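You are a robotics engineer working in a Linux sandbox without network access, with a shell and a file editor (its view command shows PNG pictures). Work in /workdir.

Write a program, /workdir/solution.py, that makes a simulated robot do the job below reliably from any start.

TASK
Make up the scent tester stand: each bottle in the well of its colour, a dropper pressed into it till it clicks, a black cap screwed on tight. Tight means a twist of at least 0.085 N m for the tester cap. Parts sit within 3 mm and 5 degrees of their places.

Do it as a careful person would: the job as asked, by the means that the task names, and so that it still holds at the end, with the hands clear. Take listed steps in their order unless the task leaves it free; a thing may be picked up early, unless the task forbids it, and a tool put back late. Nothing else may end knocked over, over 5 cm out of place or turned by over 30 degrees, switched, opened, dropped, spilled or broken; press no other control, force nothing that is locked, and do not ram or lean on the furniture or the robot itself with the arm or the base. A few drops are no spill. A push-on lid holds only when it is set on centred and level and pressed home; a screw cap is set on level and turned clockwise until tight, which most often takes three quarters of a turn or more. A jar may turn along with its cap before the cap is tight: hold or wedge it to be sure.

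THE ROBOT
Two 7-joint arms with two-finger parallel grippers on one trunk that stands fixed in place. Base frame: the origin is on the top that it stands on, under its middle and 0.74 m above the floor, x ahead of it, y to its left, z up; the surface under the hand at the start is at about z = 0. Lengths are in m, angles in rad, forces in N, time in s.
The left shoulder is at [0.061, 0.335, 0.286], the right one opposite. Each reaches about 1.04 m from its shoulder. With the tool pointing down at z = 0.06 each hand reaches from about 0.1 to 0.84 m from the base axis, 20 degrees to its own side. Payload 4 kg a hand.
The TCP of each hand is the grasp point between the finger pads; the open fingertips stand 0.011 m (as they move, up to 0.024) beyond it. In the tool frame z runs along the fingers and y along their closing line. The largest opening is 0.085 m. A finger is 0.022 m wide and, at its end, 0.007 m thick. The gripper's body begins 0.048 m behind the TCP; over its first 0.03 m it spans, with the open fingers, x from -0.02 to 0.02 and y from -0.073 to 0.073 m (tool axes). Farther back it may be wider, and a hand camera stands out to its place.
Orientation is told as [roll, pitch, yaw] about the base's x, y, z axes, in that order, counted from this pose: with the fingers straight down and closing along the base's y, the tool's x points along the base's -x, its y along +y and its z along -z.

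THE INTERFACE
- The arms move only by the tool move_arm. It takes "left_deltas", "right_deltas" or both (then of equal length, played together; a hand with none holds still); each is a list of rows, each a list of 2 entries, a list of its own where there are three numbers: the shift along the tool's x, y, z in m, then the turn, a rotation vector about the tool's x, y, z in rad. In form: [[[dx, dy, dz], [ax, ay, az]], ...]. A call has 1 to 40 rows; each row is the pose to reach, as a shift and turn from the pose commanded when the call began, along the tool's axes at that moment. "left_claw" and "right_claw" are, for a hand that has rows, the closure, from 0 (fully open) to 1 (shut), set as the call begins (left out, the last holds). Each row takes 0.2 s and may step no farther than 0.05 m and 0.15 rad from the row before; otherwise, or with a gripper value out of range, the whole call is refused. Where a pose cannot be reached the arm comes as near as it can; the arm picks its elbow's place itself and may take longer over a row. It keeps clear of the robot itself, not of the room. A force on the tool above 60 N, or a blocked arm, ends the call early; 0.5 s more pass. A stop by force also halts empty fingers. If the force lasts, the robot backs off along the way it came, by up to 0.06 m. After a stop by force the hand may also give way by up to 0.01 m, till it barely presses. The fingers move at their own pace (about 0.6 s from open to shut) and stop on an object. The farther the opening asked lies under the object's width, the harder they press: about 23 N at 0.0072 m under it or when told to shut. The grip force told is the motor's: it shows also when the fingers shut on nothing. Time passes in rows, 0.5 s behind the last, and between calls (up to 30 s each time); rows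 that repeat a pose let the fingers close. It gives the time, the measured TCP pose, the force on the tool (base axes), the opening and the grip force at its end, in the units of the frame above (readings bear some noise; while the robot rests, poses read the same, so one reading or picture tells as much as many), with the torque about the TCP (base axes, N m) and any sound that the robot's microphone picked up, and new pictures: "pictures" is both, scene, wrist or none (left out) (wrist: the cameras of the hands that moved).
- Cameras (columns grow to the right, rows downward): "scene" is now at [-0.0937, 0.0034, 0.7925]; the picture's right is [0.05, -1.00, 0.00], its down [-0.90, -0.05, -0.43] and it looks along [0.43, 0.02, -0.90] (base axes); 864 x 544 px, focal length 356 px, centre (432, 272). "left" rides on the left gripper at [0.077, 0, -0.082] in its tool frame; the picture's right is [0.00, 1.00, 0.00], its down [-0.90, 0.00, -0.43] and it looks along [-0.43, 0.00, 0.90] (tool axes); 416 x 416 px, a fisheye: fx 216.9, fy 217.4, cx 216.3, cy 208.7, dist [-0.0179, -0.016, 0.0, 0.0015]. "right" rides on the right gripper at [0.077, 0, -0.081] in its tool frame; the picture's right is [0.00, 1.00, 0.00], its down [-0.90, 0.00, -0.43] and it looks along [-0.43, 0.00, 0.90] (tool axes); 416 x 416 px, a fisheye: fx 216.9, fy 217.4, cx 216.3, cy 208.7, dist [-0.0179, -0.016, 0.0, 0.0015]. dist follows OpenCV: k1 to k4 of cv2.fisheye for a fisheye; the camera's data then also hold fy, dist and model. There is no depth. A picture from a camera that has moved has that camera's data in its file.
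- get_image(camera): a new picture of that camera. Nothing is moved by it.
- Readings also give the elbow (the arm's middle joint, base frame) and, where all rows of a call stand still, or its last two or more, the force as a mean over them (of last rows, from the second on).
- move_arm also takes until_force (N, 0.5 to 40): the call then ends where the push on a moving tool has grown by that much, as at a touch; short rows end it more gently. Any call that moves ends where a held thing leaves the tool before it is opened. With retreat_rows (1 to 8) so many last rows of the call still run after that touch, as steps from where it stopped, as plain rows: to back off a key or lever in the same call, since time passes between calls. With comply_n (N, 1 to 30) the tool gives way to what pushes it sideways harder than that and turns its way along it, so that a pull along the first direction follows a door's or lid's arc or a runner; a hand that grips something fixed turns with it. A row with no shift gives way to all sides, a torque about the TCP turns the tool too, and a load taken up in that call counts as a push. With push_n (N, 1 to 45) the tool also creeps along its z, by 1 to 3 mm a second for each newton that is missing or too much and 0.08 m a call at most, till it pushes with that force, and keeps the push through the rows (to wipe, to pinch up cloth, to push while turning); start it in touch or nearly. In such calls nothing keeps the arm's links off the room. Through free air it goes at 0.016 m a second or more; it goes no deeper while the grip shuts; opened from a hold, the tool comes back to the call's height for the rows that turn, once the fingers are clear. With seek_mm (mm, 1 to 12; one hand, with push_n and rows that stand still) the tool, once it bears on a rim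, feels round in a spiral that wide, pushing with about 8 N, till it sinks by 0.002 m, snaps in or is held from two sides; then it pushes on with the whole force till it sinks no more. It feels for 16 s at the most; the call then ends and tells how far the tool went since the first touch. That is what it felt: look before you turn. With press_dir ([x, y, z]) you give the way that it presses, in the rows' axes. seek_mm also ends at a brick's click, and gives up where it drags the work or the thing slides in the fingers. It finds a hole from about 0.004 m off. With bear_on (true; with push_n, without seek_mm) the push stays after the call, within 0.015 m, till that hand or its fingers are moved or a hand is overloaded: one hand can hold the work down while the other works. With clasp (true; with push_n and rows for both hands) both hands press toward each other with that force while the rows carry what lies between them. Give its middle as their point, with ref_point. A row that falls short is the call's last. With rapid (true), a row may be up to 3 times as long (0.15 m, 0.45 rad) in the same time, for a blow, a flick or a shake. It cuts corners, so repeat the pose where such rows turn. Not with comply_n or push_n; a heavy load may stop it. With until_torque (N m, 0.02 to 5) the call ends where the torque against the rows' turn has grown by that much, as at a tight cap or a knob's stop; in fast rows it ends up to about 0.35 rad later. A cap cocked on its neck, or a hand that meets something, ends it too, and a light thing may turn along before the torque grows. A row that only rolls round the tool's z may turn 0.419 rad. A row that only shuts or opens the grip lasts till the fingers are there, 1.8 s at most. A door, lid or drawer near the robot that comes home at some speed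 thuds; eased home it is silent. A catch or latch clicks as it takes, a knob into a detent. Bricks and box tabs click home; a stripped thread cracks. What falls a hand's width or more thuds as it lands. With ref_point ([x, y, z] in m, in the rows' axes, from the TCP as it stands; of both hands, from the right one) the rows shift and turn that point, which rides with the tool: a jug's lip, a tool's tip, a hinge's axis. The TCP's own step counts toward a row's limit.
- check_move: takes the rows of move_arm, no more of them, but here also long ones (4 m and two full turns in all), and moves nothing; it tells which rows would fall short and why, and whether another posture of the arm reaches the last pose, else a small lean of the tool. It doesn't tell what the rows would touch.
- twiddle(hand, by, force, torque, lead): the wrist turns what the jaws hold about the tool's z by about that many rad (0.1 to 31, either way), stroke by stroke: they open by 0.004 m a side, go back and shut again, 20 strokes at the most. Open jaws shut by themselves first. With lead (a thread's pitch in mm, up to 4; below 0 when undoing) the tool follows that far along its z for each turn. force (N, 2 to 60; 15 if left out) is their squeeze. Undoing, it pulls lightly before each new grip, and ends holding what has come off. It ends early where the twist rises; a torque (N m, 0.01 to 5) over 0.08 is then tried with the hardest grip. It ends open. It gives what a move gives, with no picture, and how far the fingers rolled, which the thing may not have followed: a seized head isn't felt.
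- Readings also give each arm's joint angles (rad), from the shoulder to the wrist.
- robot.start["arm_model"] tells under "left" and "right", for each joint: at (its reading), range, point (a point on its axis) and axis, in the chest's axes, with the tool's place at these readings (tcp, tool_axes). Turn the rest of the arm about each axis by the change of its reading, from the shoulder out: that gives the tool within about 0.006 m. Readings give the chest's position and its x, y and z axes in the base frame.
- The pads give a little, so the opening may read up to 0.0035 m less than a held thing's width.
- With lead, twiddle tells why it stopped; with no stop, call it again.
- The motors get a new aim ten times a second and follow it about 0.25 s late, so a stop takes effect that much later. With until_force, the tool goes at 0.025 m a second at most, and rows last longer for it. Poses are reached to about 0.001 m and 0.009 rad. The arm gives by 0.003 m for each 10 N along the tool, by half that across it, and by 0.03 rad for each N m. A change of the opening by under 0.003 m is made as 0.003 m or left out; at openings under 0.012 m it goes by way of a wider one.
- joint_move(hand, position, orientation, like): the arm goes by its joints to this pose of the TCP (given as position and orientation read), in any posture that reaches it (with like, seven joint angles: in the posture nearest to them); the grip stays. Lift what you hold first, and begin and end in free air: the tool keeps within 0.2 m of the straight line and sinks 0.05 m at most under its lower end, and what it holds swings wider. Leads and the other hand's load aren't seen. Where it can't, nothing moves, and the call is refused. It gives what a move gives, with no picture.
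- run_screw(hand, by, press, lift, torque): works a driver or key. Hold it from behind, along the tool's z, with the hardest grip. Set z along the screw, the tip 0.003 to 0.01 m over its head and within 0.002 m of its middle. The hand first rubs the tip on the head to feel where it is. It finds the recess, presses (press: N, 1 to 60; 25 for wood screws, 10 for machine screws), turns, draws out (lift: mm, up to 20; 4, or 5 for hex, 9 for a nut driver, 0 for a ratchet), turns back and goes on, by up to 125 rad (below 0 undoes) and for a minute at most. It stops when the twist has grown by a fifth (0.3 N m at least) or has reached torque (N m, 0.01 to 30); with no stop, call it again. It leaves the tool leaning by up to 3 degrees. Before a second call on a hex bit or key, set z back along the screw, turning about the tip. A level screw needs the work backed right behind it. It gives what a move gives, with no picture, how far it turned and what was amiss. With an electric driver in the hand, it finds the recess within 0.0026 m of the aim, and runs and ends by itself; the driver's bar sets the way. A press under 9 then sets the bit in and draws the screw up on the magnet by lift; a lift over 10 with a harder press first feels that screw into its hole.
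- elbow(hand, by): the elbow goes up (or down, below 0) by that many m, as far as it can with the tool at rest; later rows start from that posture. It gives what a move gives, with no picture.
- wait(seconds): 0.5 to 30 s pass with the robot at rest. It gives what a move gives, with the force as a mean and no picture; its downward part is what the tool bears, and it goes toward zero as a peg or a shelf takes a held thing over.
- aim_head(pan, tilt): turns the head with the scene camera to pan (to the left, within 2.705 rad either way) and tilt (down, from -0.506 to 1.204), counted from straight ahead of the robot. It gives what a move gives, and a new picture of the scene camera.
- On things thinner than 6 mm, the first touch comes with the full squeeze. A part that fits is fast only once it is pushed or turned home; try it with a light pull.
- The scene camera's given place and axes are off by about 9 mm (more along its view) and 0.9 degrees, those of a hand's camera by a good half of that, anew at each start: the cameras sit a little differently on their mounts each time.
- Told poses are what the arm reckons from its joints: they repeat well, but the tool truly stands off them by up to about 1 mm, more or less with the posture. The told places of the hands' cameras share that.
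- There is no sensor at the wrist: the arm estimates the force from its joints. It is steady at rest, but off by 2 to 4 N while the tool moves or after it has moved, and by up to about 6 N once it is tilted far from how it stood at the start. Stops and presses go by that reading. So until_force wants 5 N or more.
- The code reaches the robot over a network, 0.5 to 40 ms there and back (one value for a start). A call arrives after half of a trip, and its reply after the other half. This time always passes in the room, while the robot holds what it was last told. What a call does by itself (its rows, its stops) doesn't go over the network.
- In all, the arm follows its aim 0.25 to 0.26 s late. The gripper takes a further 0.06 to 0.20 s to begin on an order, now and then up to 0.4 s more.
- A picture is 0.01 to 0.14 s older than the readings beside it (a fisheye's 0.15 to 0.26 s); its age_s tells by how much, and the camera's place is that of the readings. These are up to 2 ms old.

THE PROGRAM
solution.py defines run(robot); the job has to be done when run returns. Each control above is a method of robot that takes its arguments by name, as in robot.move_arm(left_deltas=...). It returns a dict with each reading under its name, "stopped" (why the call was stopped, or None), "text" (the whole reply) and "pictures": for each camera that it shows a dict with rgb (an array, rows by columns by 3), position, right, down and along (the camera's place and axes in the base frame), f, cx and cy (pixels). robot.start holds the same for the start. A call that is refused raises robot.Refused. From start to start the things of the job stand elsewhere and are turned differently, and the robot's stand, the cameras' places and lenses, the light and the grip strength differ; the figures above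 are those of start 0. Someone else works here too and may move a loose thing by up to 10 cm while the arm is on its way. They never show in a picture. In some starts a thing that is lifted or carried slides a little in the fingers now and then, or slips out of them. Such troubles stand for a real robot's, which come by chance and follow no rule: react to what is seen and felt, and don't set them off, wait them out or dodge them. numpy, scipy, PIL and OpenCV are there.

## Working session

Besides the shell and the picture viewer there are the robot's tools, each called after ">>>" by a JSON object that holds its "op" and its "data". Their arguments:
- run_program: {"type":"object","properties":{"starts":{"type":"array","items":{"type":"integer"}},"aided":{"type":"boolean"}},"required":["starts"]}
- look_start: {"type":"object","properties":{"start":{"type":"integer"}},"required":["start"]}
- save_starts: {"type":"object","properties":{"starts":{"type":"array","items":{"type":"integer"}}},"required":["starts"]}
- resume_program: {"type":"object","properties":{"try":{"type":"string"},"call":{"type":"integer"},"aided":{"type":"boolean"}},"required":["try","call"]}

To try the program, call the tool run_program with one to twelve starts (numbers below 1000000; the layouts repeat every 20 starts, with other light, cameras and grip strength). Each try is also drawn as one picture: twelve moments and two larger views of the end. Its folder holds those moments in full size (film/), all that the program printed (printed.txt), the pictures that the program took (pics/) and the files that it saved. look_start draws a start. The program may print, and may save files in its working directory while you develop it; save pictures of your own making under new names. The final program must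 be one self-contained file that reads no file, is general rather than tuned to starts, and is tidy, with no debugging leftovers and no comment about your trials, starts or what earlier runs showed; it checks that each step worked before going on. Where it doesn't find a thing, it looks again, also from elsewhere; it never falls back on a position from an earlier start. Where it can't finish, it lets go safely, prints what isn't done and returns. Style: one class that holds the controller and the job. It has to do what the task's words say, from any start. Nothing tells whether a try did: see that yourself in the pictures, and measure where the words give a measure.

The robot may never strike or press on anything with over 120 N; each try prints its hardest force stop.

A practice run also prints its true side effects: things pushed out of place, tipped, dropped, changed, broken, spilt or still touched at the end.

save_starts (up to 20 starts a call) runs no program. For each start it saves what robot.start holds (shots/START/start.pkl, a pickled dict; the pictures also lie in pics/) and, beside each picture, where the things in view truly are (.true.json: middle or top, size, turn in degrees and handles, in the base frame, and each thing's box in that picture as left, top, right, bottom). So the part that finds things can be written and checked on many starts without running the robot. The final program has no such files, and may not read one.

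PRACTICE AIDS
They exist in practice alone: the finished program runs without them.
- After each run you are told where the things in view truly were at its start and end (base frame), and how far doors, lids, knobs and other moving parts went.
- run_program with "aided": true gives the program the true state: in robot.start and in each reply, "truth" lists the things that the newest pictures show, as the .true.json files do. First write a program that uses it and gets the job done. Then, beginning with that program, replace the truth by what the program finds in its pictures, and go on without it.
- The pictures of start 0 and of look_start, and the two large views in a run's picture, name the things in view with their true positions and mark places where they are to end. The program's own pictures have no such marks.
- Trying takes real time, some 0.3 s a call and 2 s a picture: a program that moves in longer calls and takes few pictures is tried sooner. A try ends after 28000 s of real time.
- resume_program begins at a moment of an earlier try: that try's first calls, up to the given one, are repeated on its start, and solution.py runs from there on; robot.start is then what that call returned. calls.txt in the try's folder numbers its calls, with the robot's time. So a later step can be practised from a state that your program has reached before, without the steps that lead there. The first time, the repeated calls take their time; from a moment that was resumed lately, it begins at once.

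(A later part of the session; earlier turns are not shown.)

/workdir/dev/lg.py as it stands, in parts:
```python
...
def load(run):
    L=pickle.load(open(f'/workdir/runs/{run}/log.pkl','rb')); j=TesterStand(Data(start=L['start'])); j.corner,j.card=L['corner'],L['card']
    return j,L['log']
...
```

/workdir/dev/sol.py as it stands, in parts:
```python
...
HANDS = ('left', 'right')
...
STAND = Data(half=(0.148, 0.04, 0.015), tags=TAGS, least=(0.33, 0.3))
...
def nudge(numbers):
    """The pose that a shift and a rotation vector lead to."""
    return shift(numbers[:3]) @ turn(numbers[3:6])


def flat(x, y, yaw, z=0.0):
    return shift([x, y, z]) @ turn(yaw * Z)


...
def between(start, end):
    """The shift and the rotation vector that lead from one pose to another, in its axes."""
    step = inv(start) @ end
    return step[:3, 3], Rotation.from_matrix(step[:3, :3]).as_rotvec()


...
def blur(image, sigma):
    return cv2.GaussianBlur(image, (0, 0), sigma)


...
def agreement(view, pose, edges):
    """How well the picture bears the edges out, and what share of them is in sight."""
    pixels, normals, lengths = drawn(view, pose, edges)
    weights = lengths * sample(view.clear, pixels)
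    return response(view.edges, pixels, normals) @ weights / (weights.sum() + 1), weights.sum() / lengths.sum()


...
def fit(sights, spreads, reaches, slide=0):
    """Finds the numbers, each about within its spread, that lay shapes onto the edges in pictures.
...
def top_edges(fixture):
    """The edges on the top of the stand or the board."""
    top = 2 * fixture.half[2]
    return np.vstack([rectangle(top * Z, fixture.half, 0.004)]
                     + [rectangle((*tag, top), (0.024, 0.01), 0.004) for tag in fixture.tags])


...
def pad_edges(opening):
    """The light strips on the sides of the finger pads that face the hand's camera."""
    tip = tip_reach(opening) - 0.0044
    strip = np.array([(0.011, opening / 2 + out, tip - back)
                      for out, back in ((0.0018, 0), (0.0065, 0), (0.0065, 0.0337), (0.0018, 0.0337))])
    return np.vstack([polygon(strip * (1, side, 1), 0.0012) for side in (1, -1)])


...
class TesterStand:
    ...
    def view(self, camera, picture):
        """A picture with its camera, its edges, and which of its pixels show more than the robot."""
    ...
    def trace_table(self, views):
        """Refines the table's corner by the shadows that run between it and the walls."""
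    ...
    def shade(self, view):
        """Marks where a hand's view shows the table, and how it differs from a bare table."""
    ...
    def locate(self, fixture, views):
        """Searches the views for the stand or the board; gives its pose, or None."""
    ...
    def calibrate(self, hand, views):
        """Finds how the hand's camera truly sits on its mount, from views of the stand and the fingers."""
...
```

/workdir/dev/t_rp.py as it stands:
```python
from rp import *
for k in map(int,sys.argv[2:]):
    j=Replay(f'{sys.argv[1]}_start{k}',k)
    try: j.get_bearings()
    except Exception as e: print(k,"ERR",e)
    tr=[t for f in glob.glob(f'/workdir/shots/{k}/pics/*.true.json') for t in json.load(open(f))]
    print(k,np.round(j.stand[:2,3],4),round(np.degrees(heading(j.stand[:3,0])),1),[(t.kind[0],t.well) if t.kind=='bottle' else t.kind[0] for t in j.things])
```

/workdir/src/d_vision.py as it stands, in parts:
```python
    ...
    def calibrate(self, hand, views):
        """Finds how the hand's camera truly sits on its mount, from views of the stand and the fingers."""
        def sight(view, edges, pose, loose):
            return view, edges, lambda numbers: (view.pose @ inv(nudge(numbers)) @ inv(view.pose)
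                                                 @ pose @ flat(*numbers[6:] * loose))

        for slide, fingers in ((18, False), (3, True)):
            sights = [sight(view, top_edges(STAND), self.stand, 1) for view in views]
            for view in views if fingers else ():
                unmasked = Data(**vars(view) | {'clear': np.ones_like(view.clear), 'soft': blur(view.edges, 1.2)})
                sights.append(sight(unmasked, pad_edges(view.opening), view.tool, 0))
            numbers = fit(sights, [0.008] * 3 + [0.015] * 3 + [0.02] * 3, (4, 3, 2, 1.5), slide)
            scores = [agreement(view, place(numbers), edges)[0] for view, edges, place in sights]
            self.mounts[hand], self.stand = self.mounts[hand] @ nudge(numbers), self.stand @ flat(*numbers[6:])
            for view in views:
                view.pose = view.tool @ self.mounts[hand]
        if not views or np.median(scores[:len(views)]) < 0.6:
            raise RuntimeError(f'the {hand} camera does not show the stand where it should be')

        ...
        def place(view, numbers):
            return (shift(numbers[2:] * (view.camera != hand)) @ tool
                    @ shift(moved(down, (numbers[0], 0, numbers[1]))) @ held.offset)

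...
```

```bash
cd /workdir/dev; export OMP_NUM_THREADS=1; cat > t_mc2.py <<'EOF'
from lg import *
import sol
runs=[r.split('/')[-2] for r in sorted(glob.glob('/workdir/runs/0[1-9]*_start*/trace.txt')) if r.split('/')[-2]>='012' and r.split('/')[-2][:3]!='013']
rng=np.random.default_rng(30)
real=[]
for run in runs[0::2]:
    errs=[[rng.normal(size=6)*([.0038]*3+[.0075]*3) for h in HANDS] for rep in range(2)]
    j,L=load(run); corner=np.array(j.corner); n=next(i for i,e in enumerate(L) if e['tag']!='look_at'); L=L[:n+1]
    true=L[n]['mounts']
    for h in HANDS:
        e=next(e for e in L if e['camera']==h); j.mounts={}; view(j,e); a,b=between(j.mounts[h],true[h]); real.append(np.r_[a*1000,np.degrees(b)])
    if (run not in ('014_start16','016_start203')): continue
    err=errs[run=='016_start203']
    print(run,np.round(np.array(err)*([1000]*3+[57.3]*3),1))
    st=[t for e in L for t in e['truth'] or [] if 'stand' in t['name']][0]; T=flat(*st['centre'][:2],np.radians(st['yaw']))
    j.mounts={h:true[h]@nudge(x) for h,x in zip(HANDS,err)}; j.tags=None; j.corner=corner.copy(); j.card=L[0]['card']
    vs=[j.shade(view(j,e)) for e in L[:n]]; j.trace_table(vs[:6])
    j.stand=j.locate(STAND,[j.shade(v) for v in vs[:6]]); print('first',np.round(between(T,j.stand)[0]*1000,1))
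    oldfit=sol.fit
    def fit2(sights,*a,**k):
        r=oldfit(sights,*a,**k); print('  fit',np.round(r*([1000]*3+[57.3]*3+[1000,1000,57.3]),1),np.round([agreement(v,p(r),e)[0] for v,e,p in sights],2)); return r
    sol.fit=fit2
    for h in HANDS:
        try: j.calibrate(h,[v for v in vs[6:] if v.camera==h])
        except RuntimeError as e: print(e)
        print(h,[np.round(x*f,2) for x,f in zip(between(true[h],j.mounts[h]),(1000,57.3))],np.round(between(T,j.stand)[0]*1000,1))
    sol.fit=oldfit
real=np.array(real); print('real std',real.std(0).round(2),'max',np.abs(real).max(0).round(2))
EOF
python3 t_mc2.py
```

```text
014_start16 [[ 0.9  8.9 -5.5 -0.3 -0.1 -0.2]
 [-6.5 10.1 -0.3  0.2 -0.  -0.5]]
first [-6.7  9.7  0. ]
  fit [  5.4 -10.3   4.   -0.3  -1.3   0.3   6.2  -8.7   1.6] [0.95 0.85 0.65 0.9 ]
  fit [-7.4  1.4  2.1  0.4  2.8 -3.4  1.3 -0.2  4.2] [1.03 1.14 1.03 1.09 0.47 0.51 0.48 0.49]
left [array([-1.15,  0.02,  0.42]), array([-0.05,  1.27, -3.29])] [0.3 0.5 0. ]
  fit [  6.1 -10.    0.9  -0.2   0.4  -0.5   0.4   0.2  -2.5] [0.85 0.99 0.9  0.95]
  fit [ 0.4 -0.1 -0.5 -0.1 -0.4  1.  -0.1  0.  -1.1] [0.85 0.99 0.91 0.93 1.09 1.04 1.04 1.07]
right [array([-0.11, -0.01, -0.01]), array([-0.  ,  0.04, -0.04])] [0.5 0.7 0. ]
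016_start203 [[  0.9  -3.9 -10.3   0.2  -0.5  -2. ]
 [  3.5  -1.3   2.6   0.4   1.4   0.2]]
first [ 5.1 12.3  0. ]
  fit [-14.  -11.9   4.8  -3.5   1.3   1.4  -6.4  -2.4   1. ] [0.06 0.04 0.28 0.56]
  fit [ 1.   3.3 -1.1  0.8 -0.8 -0.3  0.4  2.5 -0.1] [0.19 0.18 0.21 0.56 0.44 0.48 0.46 0.48]
the left camera does not show the stand where it should be
left [array([-12.55, -12.1 ,  -7.01]), array([-2.54,  0.07, -0.95])] [-0.9 12.3  0. ]
  fit [ -3.5   1.2  -2.5  -0.4  -1.1  -0.9   0.9 -12.2  -0.3] [0.94 0.98 0.91 0.98]
  fit [ 0.   0.  -0.1  0.  -0.3  0.8  0.   0.  -0.8] [0.94 0.98 0.91 0.97 1.18 1.13 1.14 1.17]
right [array([-0.05,  0.01,  0.  ]), array([ 0.  ,  0.02, -0.02])] [0.2 0.1 0. ]
real std [2.83 3.38 5.23 0.32 0.36 0.34] max [ 6.37  8.55 12.61  0.88  0.76  0.66]
```

```bash
cd /workdir/dev; export OMP_NUM_THREADS=1; nproc; cat > t_mc3.py <<'EOF'
# Monte Carlo of calibrate variants
from lg import *
import time
def cal(self,hand,views,stages):
    def sight(view, edges, pose, loose):
        return view, edges, lambda numbers: (view.pose @ inv(nudge(numbers)) @ inv(view.pose) @ pose @ flat(*numbers[6:] * loose))
    for view in views: view.pose = view.tool @ self.mounts[hand]
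    for slide, fingers in stages:
        sights = [sight(view, top_edges(STAND), self.stand, 1) for view in views]
        for view in views if fingers else ():
            unmasked = Data(**vars(view) | {'clear': np.ones_like(view.clear), 'soft': blur(view.edges, 1.2)})
            sights.append(sight(unmasked, pad_edges(view.opening), view.tool, 0))
        numbers = fit(sights, [0.008] * 3 + [0.015] * 3 + [0.02] * 3, (4, 3, 2, 1.5), slide)
        scores = [agreement(view, place(numbers), edges)[0] for view, edges, place in sights]
        self.mounts[hand], self.stand = self.mounts[hand] @ nudge(numbers), self.stand @ flat(*numbers[6:])
        for view in views: view.pose = view.tool @ self.mounts[hand]
    return np.median(scores[:len(views)]),np.median(scores[len(views):])
V=eval(open('variants.txt').read())
runs=[r.split('/')[-2] for r in sorted(glob.glob('/workdir/runs/0[1-9]*_start*/trace.txt')) if r.split('/')[-2]>='012' and r.split('/')[-2][:3]!='013']
rng=np.random.default_rng(77+int(sys.argv[1])); bad={k:0 for k in V}; tm={k:0 for k in V}; N=0; good={k:[] for k in V}
for run in runs[int(sys.argv[1])::2]:
    j,L=load(run); n=next(i for i,e in enumerate(L) if e['tag']!='look_at'); L=L[:n+1]; true=L[n]['mounts']
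    st=[t for e in L for t in e['truth'] or [] if 'stand' in t['name']][0]; T=flat(*st['centre'][:2],np.radians(st['yaw']))
    for h in HANDS:
      for rep in range(2):
        M=true[h]@nudge(rng.normal(size=6)*1.7*np.array([.003,.0033,.0052]+[.006]*3)); S=T@flat(*rng.normal(size=3)*(0.007,0.007,0.015))
        j.mounts={h:M}; vs=[view(j,e) for e in L[6:n] if e['camera']==h]; N+=1
        for k,stages in V.items():
            j.mounts={h:M.copy()}; j.stand=S.copy(); t=time.time(); s=cal(j,h,vs,stages); tm[k]+=time.time()-t
            a,b=between(true[h],j.mounts[h])
            if norm(a)>0.0006 or norm(b)>0.004: bad[k]+=1; print(run,h,k,round(norm(a)*1000,1),round(np.degrees(norm(b)),1),np.round(s,2),flush=True)
            else: good[k].append(s)
print(N,bad,{k:round(v/N,2) for k,v in tm.items()},{k:np.min(v,axis=0).round(2) for k,v in good.items()})
EOF
echo "{'old':((18,False),(3,True)),'b':((18,False),(18,False),(3,True)),'c':((24,False),(12,False),(8,True),(3,True))}" > variants.txt
(timeout 560 python3 t_mc3.py 0 > /tmp/m0.txt 2>&1 & timeout 560 python3 t_mc3.py 1 > /tmp/m1.txt 2>&1; wait); cat /tmp/m0.txt /tmp/m1.txt | tail -60
```

```text
1
012_start2 left old 6.2 3.7 [0.92 0.75]
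012_start6 right old 41.0 11.6 [0.31 0.09]
012_start6 right b 5.0 3.1 [0.95 0.86]
014_start10 right old 40.4 5.5 [0.21 0.18]
014_start10 right b 42.1 8.8 [0.25 0.14]
014_start10 right c 44.5 8.8 [0.18 0.22]
014_start14 right old 5.9 7.8 [0.85 0.37]
015_start106 right old 29.8 4.7 [ 0.25 -0.01]
017_start305 left old 50.3 11.8 [0.21 0.08]
017_start305 left b 37.8 7.9 [0.28 0.32]
017_start305 left c 41.8 10.9 [0.35 0.25]
017_start305 left old 8.9 2.0 [0.54 0.36]
96 {'old': 7, 'b': 3, 'c': 2} {'old': 0.12, 'b': 0.2, 'c': 0.28} {'old': array([0.71, 0.8 ]), 'b': array([0.71, 0.8 ]), 'c': array([0.71, 0.8 ])}
014_start13 right old 19.7 4.5 [0.41 0.01]
014_start13 right c 29.4 2.8 [0.2  0.26]
015_start105 left old 3.1 1.1 [0.79 0.53]
96 {'old': 2, 'b': 0, 'c': 1} {'old': 0.12, 'b': 0.2, 'c': 0.28} {'old': array([0.77, 0.9 ]), 'b': array([0.77, 0.89]), 'c': array([0.77, 0.89])}
```

```bash
cd /workdir/dev; export OMP_NUM_THREADS=1; python3 - <<'EOF'
s=open('t_mc3.py').read()
s=s.replace("sights = [sight(view, top_edges(STAND), self.stand, 1) for view in views]","sights = [sight(view, top_edges(STAND), self.stand, 1) for view in views if fingers!=2]")
s=s.replace("for rep in range(2)","for rep in range(3)")
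open('t_mc3.py','w').write(s)
EOF
echo "{'c':((24,False),(12,False),(8,True),(3,True)),'d':((24,2),(18,True),(3,True)),'e':((24,True),(18,True),(3,True)),'f':((18,False),(18,True),(3,True))}" > variants.txt
(timeout 570 python3 t_mc3.py 0 > /tmp/m0.txt 2>&1 & timeout 570 python3 t_mc3.py 1 > /tmp/m1.txt 2>&1; wait); cat /tmp/m0.txt /tmp/m1.txt | tail -60
```

```text
015_start105 left d 3.1 1.2 [0.79 0.54]
015_start105 right d 4.0 2.5 [0.93 0.6 ]
015_start107 left d 4.6 1.5 [0.78 0.68]
015_start107 right d 22.0 12.0 [0.54 0.71]
015_start107 right d 3.8 0.9 [0.94 0.62]
015_start109 left d 4.4 1.6 [0.95 0.67]
016_start201 left d 6.2 3.8 [0.81 0.68]
016_start201 left d 6.2 3.8 [0.81 0.68]
016_start201 left d 4.6 2.2 [0.79 0.62]
016_start201 right d 5.6 3.7 [0.75 0.67]
016_start201 right d 4.3 2.7 [0.78 0.52]
016_start206 left d 5.1 2.8 [0.89 0.8 ]
016_start206 left e 5.1 2.8 [0.89 0.8 ]
016_start206 left d 5.1 2.8 [0.89 0.8 ]
016_start206 left e 5.1 2.8 [0.89 0.8 ]
016_start206 right d 3.9 1.7 [0.94 0.7 ]
016_start206 right e 3.9 1.7 [0.94 0.7 ]
016_start206 right d 3.8 1.7 [0.94 0.7 ]
016_start206 right e 3.9 1.8 [0.94 0.7 ]
016_start208 left d 14.2 2.3 [0.35 0.64]
016_start208 left e 9.7 5.0 [0.71 0.37]
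016_start208 left f 16.2 7.7 [0.67 0.52]
016_start208 right c 22.7 3.1 [ 0.45 -0.02]
016_start208 right d 17.4 9.0 [0.79 0.63]
016_start208 right e 24.0 12.3 [0.71 0.62]
016_start208 right f 15.6 10.6 [0.8  0.59]
016_start212 left d 3.8 1.0 [0.86 0.57]
016_start212 left d 3.8 1.1 [0.86 0.57]
016_start212 right d 4.0 2.1 [0.8  0.79]
016_start215 left d 5.2 1.2 [0.83 0.61]
016_start215 left e 5.2 1.2 [0.83 0.61]
016_start215 left d 5.7 3.6 [0.88 0.73]
016_start215 left e 5.7 3.6 [0.88 0.72]
016_start215 right e 4.9 2.5 [0.72 0.62]
016_start215 right d 3.3 1.1 [0.78 0.49]
016_start215 right d 27.5 7.3 [0.46 0.26]
016_start215 right e 31.8 10.1 [0.48 0.19]
016_start219 left d 3.4 1.8 [0.95 0.57]
017_start304 left d 18.4 11.0 [0.75 0.66]
017_start304 left e 18.6 11.1 [0.75 0.66]
017_start304 left d 13.5 11.3 [0.86 0.34]
017_start304 left e 18.6 11.1 [0.75 0.66]
017_start304 right d 14.2 6.6 [0.74 0.75]
017_start304 right e 14.3 6.7 [0.74 0.76]
017_start309 left d 20.6 4.5 [0.13 0.4 ]
017_start309 left e 6.9 2.9 [0.66 0.52]
017_start309 left d 7.0 2.8 [0.66 0.52]
017_start309 left e 6.9 2.9 [0.66 0.52]
017_start309 right d 5.1 1.1 [0.6  0.71]
017_start309 right d 19.1 3.6 [0.5  0.56]
017_start313 left d 5.1 2.8 [0.91 0.81]
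017_start313 left d 5.2 2.8 [0.91 0.81]
017_start313 right d 16.5 5.4 [0.42 0.43]
017_start313 right e 15.7 9.6 [0.43 0.39]
017_start313 right d 3.9 2.0 [0.75 0.48]
017_start318 left d 4.1 2.2 [0.8  0.51]
017_start318 left d 3.8 1.7 [0.8  0.51]
017_start318 left d 17.7 9.7 [0.61 0.59]
017_start318 left e 18.0 9.9 [0.61 0.59]
144 {'c': 3, 'd': 78, 'e': 36, 'f': 3} {'c': 0.25, 'd': 0.19, 'e': 0.3, 'f': 0.2} {'c': array([0.75, 0.89]), 'd': array([0.77, 0.89]), 'e': array([0.77, 0.89]), 'f': array([0.75, 0.89])}
```

```bash
cd /workdir/dev; export OMP_NUM_THREADS=1; cat /tmp/m0.txt /tmp/m1.txt | grep -e ' c ' -e '{' | cut -c1-110; 
echo "{'g':((20,False),(20,False),(6,True),(3,True)),'h':((14,False),(22,False),(22,False),(5,True)),'i':((18,False),(24,False),(12,False),(8,True),(3,True))}" > variants.txt
(timeout 570 python3 t_mc3.py 0 > /tmp/m0.txt 2>&1 & timeout 570 python3 t_mc3.py 1 > /tmp/m1.txt 2>&1; wait); cat /tmp/m0.txt /tmp/m1.txt | tail -40
```

```text
012_start2 left c 43.6 10.1 [0.27 0.08]
012_start8 right c 46.7 8.2 [0.16 0.52]
017_start311 right c 22.7 4.3 [0.3  0.42]
144 {'c': 3, 'd': 71, 'e': 33, 'f': 7} {'c': 0.25, 'd': 0.18, 'e': 0.3, 'f': 0.2} {'c': array([0.72, 0.8 ]), '
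014_start15 left c 29.3 8.6 [0.32 0.35]
014_start15 right c 89.2 20.2 [0.19 0.05]
016_start208 right c 22.7 3.1 [ 0.45 -0.02]
144 {'c': 3, 'd': 78, 'e': 36, 'f': 3} {'c': 0.25, 'd': 0.19, 'e': 0.3, 'f': 0.2} {'c': array([0.75, 0.89]), '
012_start8 right g 44.2 7.8 [0.15 0.52]
012_start8 right h 84.5 17.5 [0.27 0.02]
012_start8 right i 85.4 17.5 [0.27 0.03]
017_start311 right g 48.7 9.2 [0.18 0.37]
017_start311 right i 64.3 13.0 [0.08 0.19]
144 {'g': 2, 'h': 1, 'i': 2} {'g': 0.28, 'h': 0.34, 'i': 0.36} {'g': array([0.72, 0.8 ]), 'h': array([0.72, 0.8 ]), 'i': array([0.72, 0.8 ])}
014_start15 right g 27.4 7.4 [0.42 0.31]
144 {'g': 1, 'h': 0, 'i': 0} {'g': 0.29, 'h': 0.34, 'i': 0.37} {'g': array([0.75, 0.89]), 'h': array([0.75, 0.89]), 'i': array([0.75, 0.89])}
```

```bash
cd /workdir; sed -i 's/for slide, fingers in ((18, False), (3, True)):/for slide, fingers in ((14, False), (22, False), (22, False), (5, True)):/' src/d_vision.py; dev/build.sh dev/sol.py; dev/build.sh solution.py; awk 'length>120' solution.py; diff final_v1.py solution.py; cp solution.py final_v2.py
dev/build.sh dev/sol_aid.py dev/log.py dev/aid.py; cd dev; export OMP_NUM_THREADS=1; timeout 400 python3 fake.py 7 2>&1 | tail -3; python3 t_rp.py 019 1017
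```

```text
589a590,595
> def tag_hues(view, pose):
>     """The hues of the wells' labels on a stand at this pose."""
>     field = plane_grid(np.linspace(-0.021, 0.021, 9), np.linspace(-0.008, 0.008, 5), 2 * STAND.half[2])
>     return np.array([hue(view, moved(pose, field + (*tag, 0))) for tag in TAGS])
> 
> 
643c649
<         self.things, self.poor_views = [], []
---
>         self.things, self.poor_views, self.aside = [], [], np.zeros(2)
1029,1031c1035,1047
<         best = max((align(view, pose @ turn(angle * Z), edges, 14) for view, angle in product(near[:2], (0, np.pi))),
<                    key=lambda found: found.score * found.share)
<         return best.pose if best.score * best.share > 0.3 else None
---
>         best, most = None, 0.3
>         for view, angle in product(near[:2], (0, np.pi)):
>             found = align(view, pose @ turn(angle * Z), edges, 14)
>             merit = found.score * found.share * (self.labelled(view, found.pose) if fixture is STAND else 1)
>             if merit > most:
>                 best, most = found.pose, merit
>         return best
> 
>     def labelled(self, view, pose):
>         """How surely a stand at this pose shows labels of several colours; once they are known, in their order."""
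>         hues = tag_hues(view, pose)
>         hues -= hues.mean(0)
>         return min((hues * (unit(hues) if self.tags is None else self.tags)).sum() / 1.2, 1)
1055c1071
<         for slide, fingers in ((18, False), (3, True)):
---
>         for slide, fingers in ((14, False), (22, False), (22, False), (5, True)):
1083c1099,1100
<         middle = self.corner[1] - TABLE[1] / 2
---
>         middle = (0, self.corner[1] - TABLE[1] / 2) + self.aside
>         self.mounts, self.aside = {}, self.random.uniform(-0.05, 0.05, 2)
1085c1102
<         views = [view for x, y in spots for view in self.look_at((x, middle + y), 0.25)]
---
>         views = [view for spot in spots for view in self.look_at(middle + spot, 0.25)]
1107,1109c1124
<         field = plane_grid(np.linspace(-0.021, 0.021, 9), np.linspace(-0.008, 0.008, 5), 2 * STAND.half[2])
<         self.tags = unit(np.median([[hue(view, moved(self.stand, field + (*tag, 0))) for tag in TAGS]
<                                     for view in views[-3:]], axis=0))
---
>         self.tags = unit(np.median([tag_hues(view, self.stand) for view in views[-3:]], axis=0))
END t 1187.1 level [3, 3, 3, 3, 3] pics 147
start 7 cpu 32 relays 0 parks 24
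1017 ERR 'scene'
1017 [0.3338 0.0551] -89.9 []
```

>>> {"op": "run_program", "data": {"starts": [2001,2002,2003,2004,2005,2006,2007,2017]}}

```text
start 2001: the program ran to its end; ended at 1448 s after 817 calls; force stops 0; side effects: none; picture: runs/021_start2001/film.png
truly, at the start (base frame, m): tester stand middle [0.305, 0.031, 0.015], turned -64.0 degrees; jasmine tester middle [0.532, 0.36, 0.037], turned 3.0 degrees; orange tester middle [0.453, -0.02, 0.037], turned 59.0 degrees; apple tester middle [0.07, 0.23, 0.037], turned -173.0 degrees; peony tester middle [0.454, 0.051, 0.037], turned 25.0 degrees; sandalwood tester middle [0.201, 0.351, 0.037], turned -134.0 degrees; dropper insert middle [0.23, -0.284, 0.007], turned 107.0 degrees; tester cap middle [0.489, -0.192, 0.013], turned 59.0 degrees; dropper insert middle [0.466, -0.118, 0.007], turned -100.0 degrees; tester cap middle [0.152, -0.324, 0.013], turned 154.0 degrees; dropper insert middle [0.514, -0.37, 0.007], turned -88.0 degrees; tester cap middle [0.394, -0.16, 0.013], turned 111.0 degrees; dropper insert middle [0.513, -0.427, 0.007], turned -45.0 degrees; tester cap middle [0.265, -0.206, 0.013], turned -91.0 degrees; dropper insert middle [0.384, -0.224, 0.007], turned -20.0 degrees; tester cap middle [0.342, -0.372, 0.013], turned 107.0 degrees
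truly, at the end (base frame, m): tester stand middle [0.305, 0.031, 0.015], turned -64.0 degrees; jasmine tester middle [0.26, 0.134, 0.049], turned -152.0 degrees; orange tester middle [0.285, 0.084, 0.049], turned 26.0 degrees; apple tester middle [0.31, 0.033, 0.049], turned 27.0 degrees; peony tester middle [0.334, -0.018, 0.049], turned 26.0 degrees; sandalwood tester middle [0.359, -0.068, 0.049], turned -153.0 degrees; tester cap middle [0.31, 0.033, 0.09], turned 25.0 degrees; tester cap middle [0.285, 0.084, 0.09], turned 97.0 degrees; tester cap middle [0.359, -0.068, 0.09], turned -4.0 degrees; tester cap middle [0.26, 0.134, 0.09], turned 92.0 degrees; dropper insert middle [0.26, 0.134, 0.091], turned 163.0 degrees; tester cap middle [0.334, -0.018, 0.09], turned 3.0 degrees
Setback at 608 s: no hand got over a dropper

start 2002: the program ran to its end; ended at 1241 s after 710 calls; force stops 0; side effects: none; picture: runs/021_start2002/film.png
truly, at the start (base frame, m): tester stand middle [0.26, 0.077, 0.015], turned 55.0 degrees; jasmine tester middle [0.485, 0.1, 0.037], turned -108.0 degrees; orange tester middle [0.447, 0.162, 0.037], turned -118.0 degrees; apple tester middle [0.149, 0.266, 0.037], turned 38.0 degrees; peony tester middle [0.396, 0.485, 0.037], turned 118.0 degrees; sandalwood tester middle [0.451, 0.298, 0.037], turned -117.0 degrees; dropper insert middle [0.566, -0.244, 0.007], turned 45.0 degrees; tester cap middle [0.478, -0.062, 0.013], turned 57.0 degrees; dropper insert middle [0.24, -0.331, 0.007], turned -54.0 degrees; tester cap middle [0.414, -0.041, 0.013], turned 75.0 degrees; dropper insert middle [0.528, 0.028, 0.007], turned -68.0 degrees; tester cap middle [0.583, -0.325, 0.013], turned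 -78.0 degrees; dropper insert middle [0.509, -0.235, 0.007], turned 2.0 degrees; tester cap middle [0.334, -0.24, 0.013], turned 87.0 degrees; dropper insert middle [0.201, -0.385, 0.007], turned 154.0 degrees; tester cap middle [0.446, -0.277, 0.013], turned -141.0 degrees
truly, at the end (base frame, m): tester stand middle [0.26, 0.077, 0.015], turned 55.0 degrees; jasmine tester middle [0.192, -0.011, 0.049], turned -125.0 degrees; orange tester middle [0.223, 0.035, 0.049], turned -34.0 degrees; apple tester middle [0.256, 0.081, 0.049], turned 145.0 degrees; peony tester middle [0.288, 0.126, 0.049], turned -34.0 degrees; sandalwood tester middle [0.32, 0.172, 0.049], turned 146.0 degrees; tester cap middle [0.256, 0.081, 0.09], turned -130.0 degrees; tester cap middle [0.288, 0.126, 0.09], turned 28.0 degrees; tester cap middle [0.192, -0.011, 0.09], turned -94.0 degrees; tester cap middle [0.32, 0.172, 0.09], turned 26.0 degrees; tester cap middle [0.223, 0.035, 0.09], turned 88.0 degrees

start 2003: the program ran to its end; ended at 1282 s after 713 calls; force stops 0; side effects: none; picture: runs/021_start2003/film.png
truly, at the start (base frame, m): tester stand middle [0.282, 0.054, 0.015], turned 36.0 degrees; jasmine tester middle [0.493, 0.372, 0.037], turned 132.0 degrees; orange tester middle [0.313, 0.276, 0.037], turned 162.0 degrees; apple tester middle [0.492, 0.254, 0.037], turned 21.0 degrees; peony tester middle [0.243, 0.291, 0.037], turned -151.0 degrees; sandalwood tester middle [0.22, 0.496, 0.037], turned -107.0 degrees; dropper insert middle [0.315, -0.093, 0.007], turned 100.0 degrees; tester cap middle [0.506, -0.004, 0.013], turned -10.0 degrees; dropper insert middle [0.483, 0.184, 0.007], turned 20.0 degrees; tester cap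 middle [0.549, -0.249, 0.013], turned -176.0 degrees; dropper insert middle [0.285, -0.333, 0.007], turned 8.0 degrees; tester cap middle [0.213, -0.206, 0.013], turned 32.0 degrees; dropper insert middle [0.505, 0.1, 0.007], turned -74.0 degrees; tester cap middle [0.372, -0.248, 0.013], turned 70.0 degrees; dropper insert middle [0.337, -0.39, 0.007], turned -162.0 degrees; tester cap middle [0.415, -0.348, 0.013], turned 168.0 degrees
truly, at the end (base frame, m): tester stand middle [0.282, 0.054, 0.015], turned 36.0 degrees; jasmine tester middle [0.189, -0.007, 0.049], turned 37.0 degrees; orange tester middle [0.233, 0.026, 0.049], turned -144.0 degrees; apple tester middle [0.279, 0.058, 0.049], turned -142.0 degrees; peony tester middle [0.325, 0.091, 0.049], turned -142.0 degrees; sandalwood tester middle [0.37, 0.124, 0.049], turned -142.0 degrees; tester cap middle [0.279, 0.058, 0.09], turned 99.0 degrees; tester cap middle [0.325, 0.091, 0.09], turned 98.0 degrees; tester cap middle [0.233, 0.026, 0.09], turned 35.0 degrees; tester cap middle [0.189, -0.007, 0.09], turned 38.0 degrees; dropper insert middle [0.37, 0.124, 0.091], turned -97.0 degrees; tester cap middle [0.37, 0.124, 0.09], turned 96.0 degrees

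start 2004: the program ran to its end; ended at 1224 s after 689 calls; force stops 0; side effects: none; picture: runs/021_start2004/film.png
truly, at the start (base frame, m): tester stand middle [0.439, 0.222, 0.015], turned -90.0 degrees; jasmine tester middle [0.318, 0.244, 0.037], turned -116.0 degrees; orange tester middle [0.521, 0.451, 0.037], turned -18.0 degrees; apple tester middle [0.199, 0.131, 0.037], turned -75.0 degrees; peony tester middle [0.401, 0.491, 0.037], turned 146.0 degrees; sandalwood tester middle [0.304, 0.353, 0.037], turned 17.0 degrees; dropper insert middle [0.277, -0.08, 0.007], turned -108.0 degrees; tester cap middle [0.464, -0.058, 0.013], turned 17.0 degrees; dropper insert middle [0.314, -0.315, 0.007], turned -107.0 degrees; tester cap middle [0.377, -0.324, 0.013], turned -95.0 degrees; dropper insert middle [0.335, 0.078, 0.007], turned 27.0 degrees; tester cap middle [0.149, -0.299, 0.013], turned 7.0 degrees; dropper insert middle [0.253, 0.065, 0.007], turned 138.0 degrees; tester cap middle [0.398, 0.013, 0.013], turned 92.0 degrees; dropper insert middle [0.279, -0.24, 0.007], turned -86.0 degrees; tester cap middle [0.204, -0.362, 0.013], turned 107.0 degrees
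truly, at the end (base frame, m): tester stand middle [0.439, 0.222, 0.015], turned -90.0 degrees; jasmine tester middle [0.444, 0.334, 0.049], turned -179.0 degrees; orange tester middle [0.444, 0.278, 0.049], turned -89.0 degrees; apple tester middle [0.443, 0.222, 0.049], turned 0.0 degrees; peony tester middle [0.443, 0.166, 0.049], turned -1.0 degrees; sandalwood tester middle [0.443, 0.11, 0.049], turned -1.0 degrees; tester cap middle [0.444, 0.278, 0.09], turned 122.0 degrees; tester cap middle [0.443, 0.166, 0.09], turned 131.0 degrees; tester cap middle [0.443, 0.11, 0.09], turned -166.0 degrees; tester cap middle [0.444, 0.334, 0.09], turned 151.0 degrees; tester cap middle [0.443, 0.222, 0.09], turned 31.0 degrees

start 2005: the program ran to its end; ended at 1273 s after 725 calls; force stops 0; side effects: none; picture: runs/021_start2005/film.png
truly, at the start (base frame, m): tester stand middle [0.303, 0.14, 0.015], turned -13.0 degrees; jasmine tester middle [0.148, 0.644, 0.037], turned -29.0 degrees; orange tester middle [0.235, 0.448, 0.037], turned 107.0 degrees; apple tester middle [0.238, 0.247, 0.037], turned -156.0 degrees; peony tester middle [0.348, 0.441, 0.037], turned -71.0 degrees; sandalwood tester middle [0.466, 0.521, 0.037], turned -134.0 degrees; dropper insert middle [0.087, -0.031, 0.007], turned -148.0 degrees; tester cap middle [0.25, -0.226, 0.013], turned -97.0 degrees; dropper insert middle [0.419, -0.003, 0.007], turned -38.0 degrees; tester cap middle [0.481, -0.014, 0.013], turned 125.0 degrees; dropper insert middle [0.338, -0.246, 0.007], turned -23.0 degrees; tester cap middle [0.298, 0.001, 0.013], turned -161.0 degrees; dropper insert middle [0.216, -0.125, 0.007], turned -131.0 degrees; tester cap middle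 [0.189, 0.001, 0.013], turned -62.0 degrees; dropper insert middle [0.262, -0.046, 0.007], turned 25.0 degrees; tester cap middle [0.525, -0.264, 0.013], turned -70.0 degrees
truly, at the end (base frame, m): tester stand middle [0.303, 0.14, 0.015], turned -13.0 degrees; jasmine tester middle [0.195, 0.169, 0.049], turned -13.0 degrees; orange tester middle [0.25, 0.157, 0.049], turned 78.0 degrees; apple tester middle [0.304, 0.145, 0.049], turned -102.0 degrees; peony tester middle [0.359, 0.132, 0.049], turned -101.0 degrees; sandalwood tester middle [0.414, 0.12, 0.049], turned 76.0 degrees; tester cap middle [0.25, 0.157, 0.09], turned 56.0 degrees; tester cap middle [0.195, 0.169, 0.09], turned 46.0 degrees; tester cap middle [0.414, 0.12, 0.09], turned 17.0 degrees; dropper insert middle [0.25, 0.157, 0.091], turned -175.0 degrees; tester cap middle [0.359, 0.132, 0.09], turned 109.0 degrees; tester cap middle [0.304, 0.145, 0.09], turned 107.0 degrees

start 2006: the program ran to its end; ended at 1283 s after 731 calls; force stops 0; side effects: none; picture: runs/021_start2006/film.png
truly, at the start (base frame, m): tester stand middle [0.408, -0.038, 0.015], turned -85.0 degrees; jasmine tester middle [0.475, 0.195, 0.037], turned 144.0 degrees; orange tester middle [0.297, -0.024, 0.037], turned -73.0 degrees; apple tester middle [0.134, 0.195, 0.037], turned 73.0 degrees; peony tester middle [0.304, 0.324, 0.037], turned 128.0 degrees; sandalwood tester middle [0.349, 0.157, 0.037], turned 44.0 degrees; dropper insert middle [0.38, -0.366, 0.007], turned 105.0 degrees; tester cap middle [0.267, -0.548, 0.013], turned -138.0 degrees; dropper insert middle [0.325, -0.356, 0.007], turned -126.0 degrees; tester cap middle [0.191, -0.038, 0.013],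 turned 161.0 degrees; dropper insert middle [0.229, 0.032, 0.007], turned -180.0 degrees; tester cap middle [0.208, -0.222, 0.013], turned 8.0 degrees; dropper insert middle [0.316, -0.169, 0.007], turned 124.0 degrees; tester cap middle [0.172, -0.374, 0.013], turned 177.0 degrees; dropper insert middle [0.501, 0.064, 0.007], turned 55.0 degrees; tester cap middle [0.254, -0.391, 0.013], turned -176.0 degrees
truly, at the end (base frame, m): tester stand middle [0.408, -0.038, 0.015], turned -85.0 degrees; jasmine tester middle [0.403, 0.073, 0.049], turned 95.0 degrees; orange tester middle [0.408, 0.018, 0.049], turned -174.0 degrees; apple tester middle [0.413, -0.038, 0.049], turned 6.0 degrees; peony tester middle [0.418, -0.094, 0.049], turned 97.0 degrees; sandalwood tester middle [0.423, -0.149, 0.049], turned 7.0 degrees; dropper insert middle [0.408, 0.018, 0.091], turned -132.0 degrees; tester cap middle [0.423, -0.149, 0.09], turned -83.0 degrees; tester cap middle [0.418, -0.094, 0.09], turned 6.0 degrees; tester cap middle [0.413, -0.038, 0.09], turned 8.0 degrees; tester cap middle [0.408, 0.018, 0.09], turned -34.0 degrees; tester cap middle [0.403, 0.073, 0.09], turned 19.0 degrees

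start 2007: the program ran to its end; ended at 1290 s after 712 calls; force stops 0; side effects: none; picture: runs/021_start2007/film.png
truly, at the start (base frame, m): tester stand middle [0.172, 0.15, 0.015], turned -93.0 degrees; jasmine tester middle [0.324, 0.323, 0.037], turned 90.0 degrees; orange tester middle [0.451, 0.371, 0.037], turned 97.0 degrees; apple tester middle [0.276, 0.089, 0.037], turned 118.0 degrees; peony tester middle [0.385, 0.494, 0.037], turned -166.0 degrees; sandalwood tester middle [0.382, 0.575, 0.037], turned 78.0 degrees; dropper insert middle [0.407, 0.101, 0.007], turned -171.0 degrees; tester cap middle [0.372, -0.22, 0.013], turned 97.0 degrees; dropper insert middle [0.342, 0.193, 0.007], turned 116.0 degrees; tester cap middle [0.193, -0.145, 0.013], turned -12.0 degrees; dropper insert middle [0.382, 0.27, 0.007], turned 63.0 degrees; tester cap middle [0.349, 0.005, 0.013], turned 40.0 degrees; dropper insert middle [0.426, 0.001, 0.007], turned -32.0 degrees; tester cap middle [0.23, -0.215, 0.013], turned -43.0 degrees; dropper insert middle [0.265, -0.115, 0.007], turned -131.0 degrees; tester cap middle [0.347, 0.069, 0.013], turned 100.0 degrees
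truly, at the end (base frame, m): tester stand middle [0.172, 0.151, 0.015], turned -93.0 degrees; jasmine tester middle [0.183, 0.262, 0.049], turned 86.0 degrees; orange tester middle [0.18, 0.206, 0.049], turned 89.0 degrees; apple tester middle [0.177, 0.15, 0.049], turned 178.0 degrees; peony tester middle [0.175, 0.094, 0.049], turned 178.0 degrees; sandalwood tester middle [0.171, 0.039, 0.049], turned 87.0 degrees; tester cap middle [0.175, 0.094, 0.09], turned 58.0 degrees; tester cap middle [0.18, 0.206, 0.09], turned 88.0 degrees; dropper insert middle [0.177, 0.15, 0.091], turned 160.0 degrees; tester cap middle [0.171, 0.039, 0.09], turned 27.0 degrees; tester cap middle [0.177, 0.15, 0.09], turned 58.0 degrees; tester cap middle [0.183, 0.262, 0.09], turned -61.0 degrees

start 2017: the program ran to its end; ended at 1281 s after 745 calls; force stops 0; side effects: none; picture: runs/021_start2017/film.png
truly, at the start (base frame, m): tester stand middle [0.334, 0.055, 0.015], turned -89.0 degrees; jasmine tester middle [0.403, 0.396, 0.037], turned -32.0 degrees; orange tester middle [0.196, 0.068, 0.037], turned 70.0 degrees; apple tester middle [0.409, 0.256, 0.037], turned -138.0 degrees; peony tester middle [0.314, 0.339, 0.037], turned 152.0 degrees; sandalwood tester middle [0.19, 0.127, 0.037], turned -111.0 degrees; dropper insert middle [0.194, 0.012, 0.007], turned 159.0 degrees; tester cap middle [0.163, -0.319, 0.013], turned -86.0 degrees; dropper insert middle [0.417, 0.195, 0.007], turned -100.0 degrees; tester cap middle [0.419, -0.265, 0.013], turned 25.0 degrees; dropper insert middle [0.192, -0.095, 0.007], turned -80.0 degrees; tester cap middle [0.436, -0.097, 0.013], turned -113.0 degrees; dropper insert middle [0.482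, 0.049, 0.007], turned 148.0 degrees; tester cap middle [0.471, -0.408, 0.013], turned 158.0 degrees; dropper insert middle [0.425, 0.109, 0.007], turned 87.0 degrees; tester cap middle [0.519, -0.113, 0.013], turned 133.0 degrees
truly, at the end (base frame, m): tester stand middle [0.334, 0.055, 0.015], turned -89.0 degrees; jasmine tester middle [0.338, 0.167, 0.049], turned -90.0 degrees; orange tester middle [0.338, 0.111, 0.049], turned 92.0 degrees; apple tester middle [0.339, 0.055, 0.049], turned 91.0 degrees; peony tester middle [0.339, -0.001, 0.049], turned -180.0 degrees; sandalwood tester middle [0.34, -0.057, 0.049], turned -179.0 degrees; tester cap middle [0.339, 0.055, 0.09], turned 15.0 degrees; tester cap middle [0.338, 0.111, 0.09], turned 90.0 degrees; dropper insert middle [0.339, 0.055, 0.091], turned 138.0 degrees; tester cap middle [0.338, 0.167, 0.09], turned 31.0 degrees; tester cap middle [0.339, -0.001, 0.09], turned 91.0 degrees; tester cap middle [0.34, -0.057, 0.09], turned 0.0 degrees
```

View /workdir/runs/021_start2017/film.png

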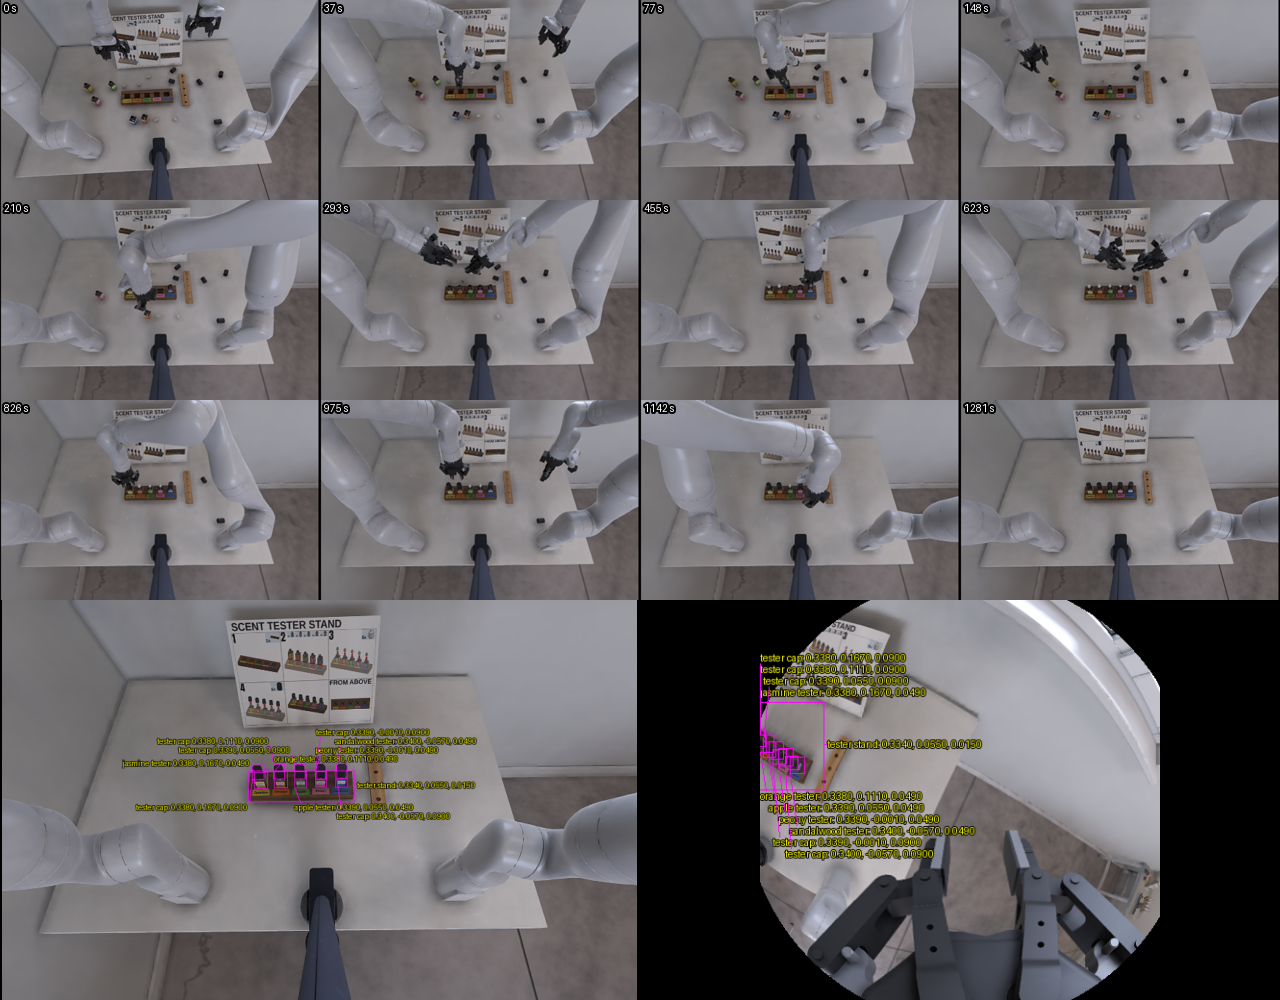

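```bash
cd /workdir; for r in runs/021_*; do echo $r $(cat $r/printed.txt | wc -l) snaps $(grep -c snap $r/calls.txt); done; ls runs/021_start2001; sed -n 1,5p runs/021_start2001/calls.txt | cut -c1-250
```

```text
runs/021_start2001 1 snaps 0
runs/021_start2002 0 snaps 0
runs/021_start2003 0 snaps 0
runs/021_start2004 0 snaps 0
runs/021_start2005 0 snaps 0
runs/021_start2006 0 snaps 0
runs/021_start2007 0 snaps 0
runs/021_start2017 0 snaps 0
calls.txt
film
film.png
pics
printed.txt
solution.py
1 1.1 s aim_head
2 5.2 s joint_move
3 6.2 s wait
4 6.2 s get_image
5 8.1 s joint_move
```

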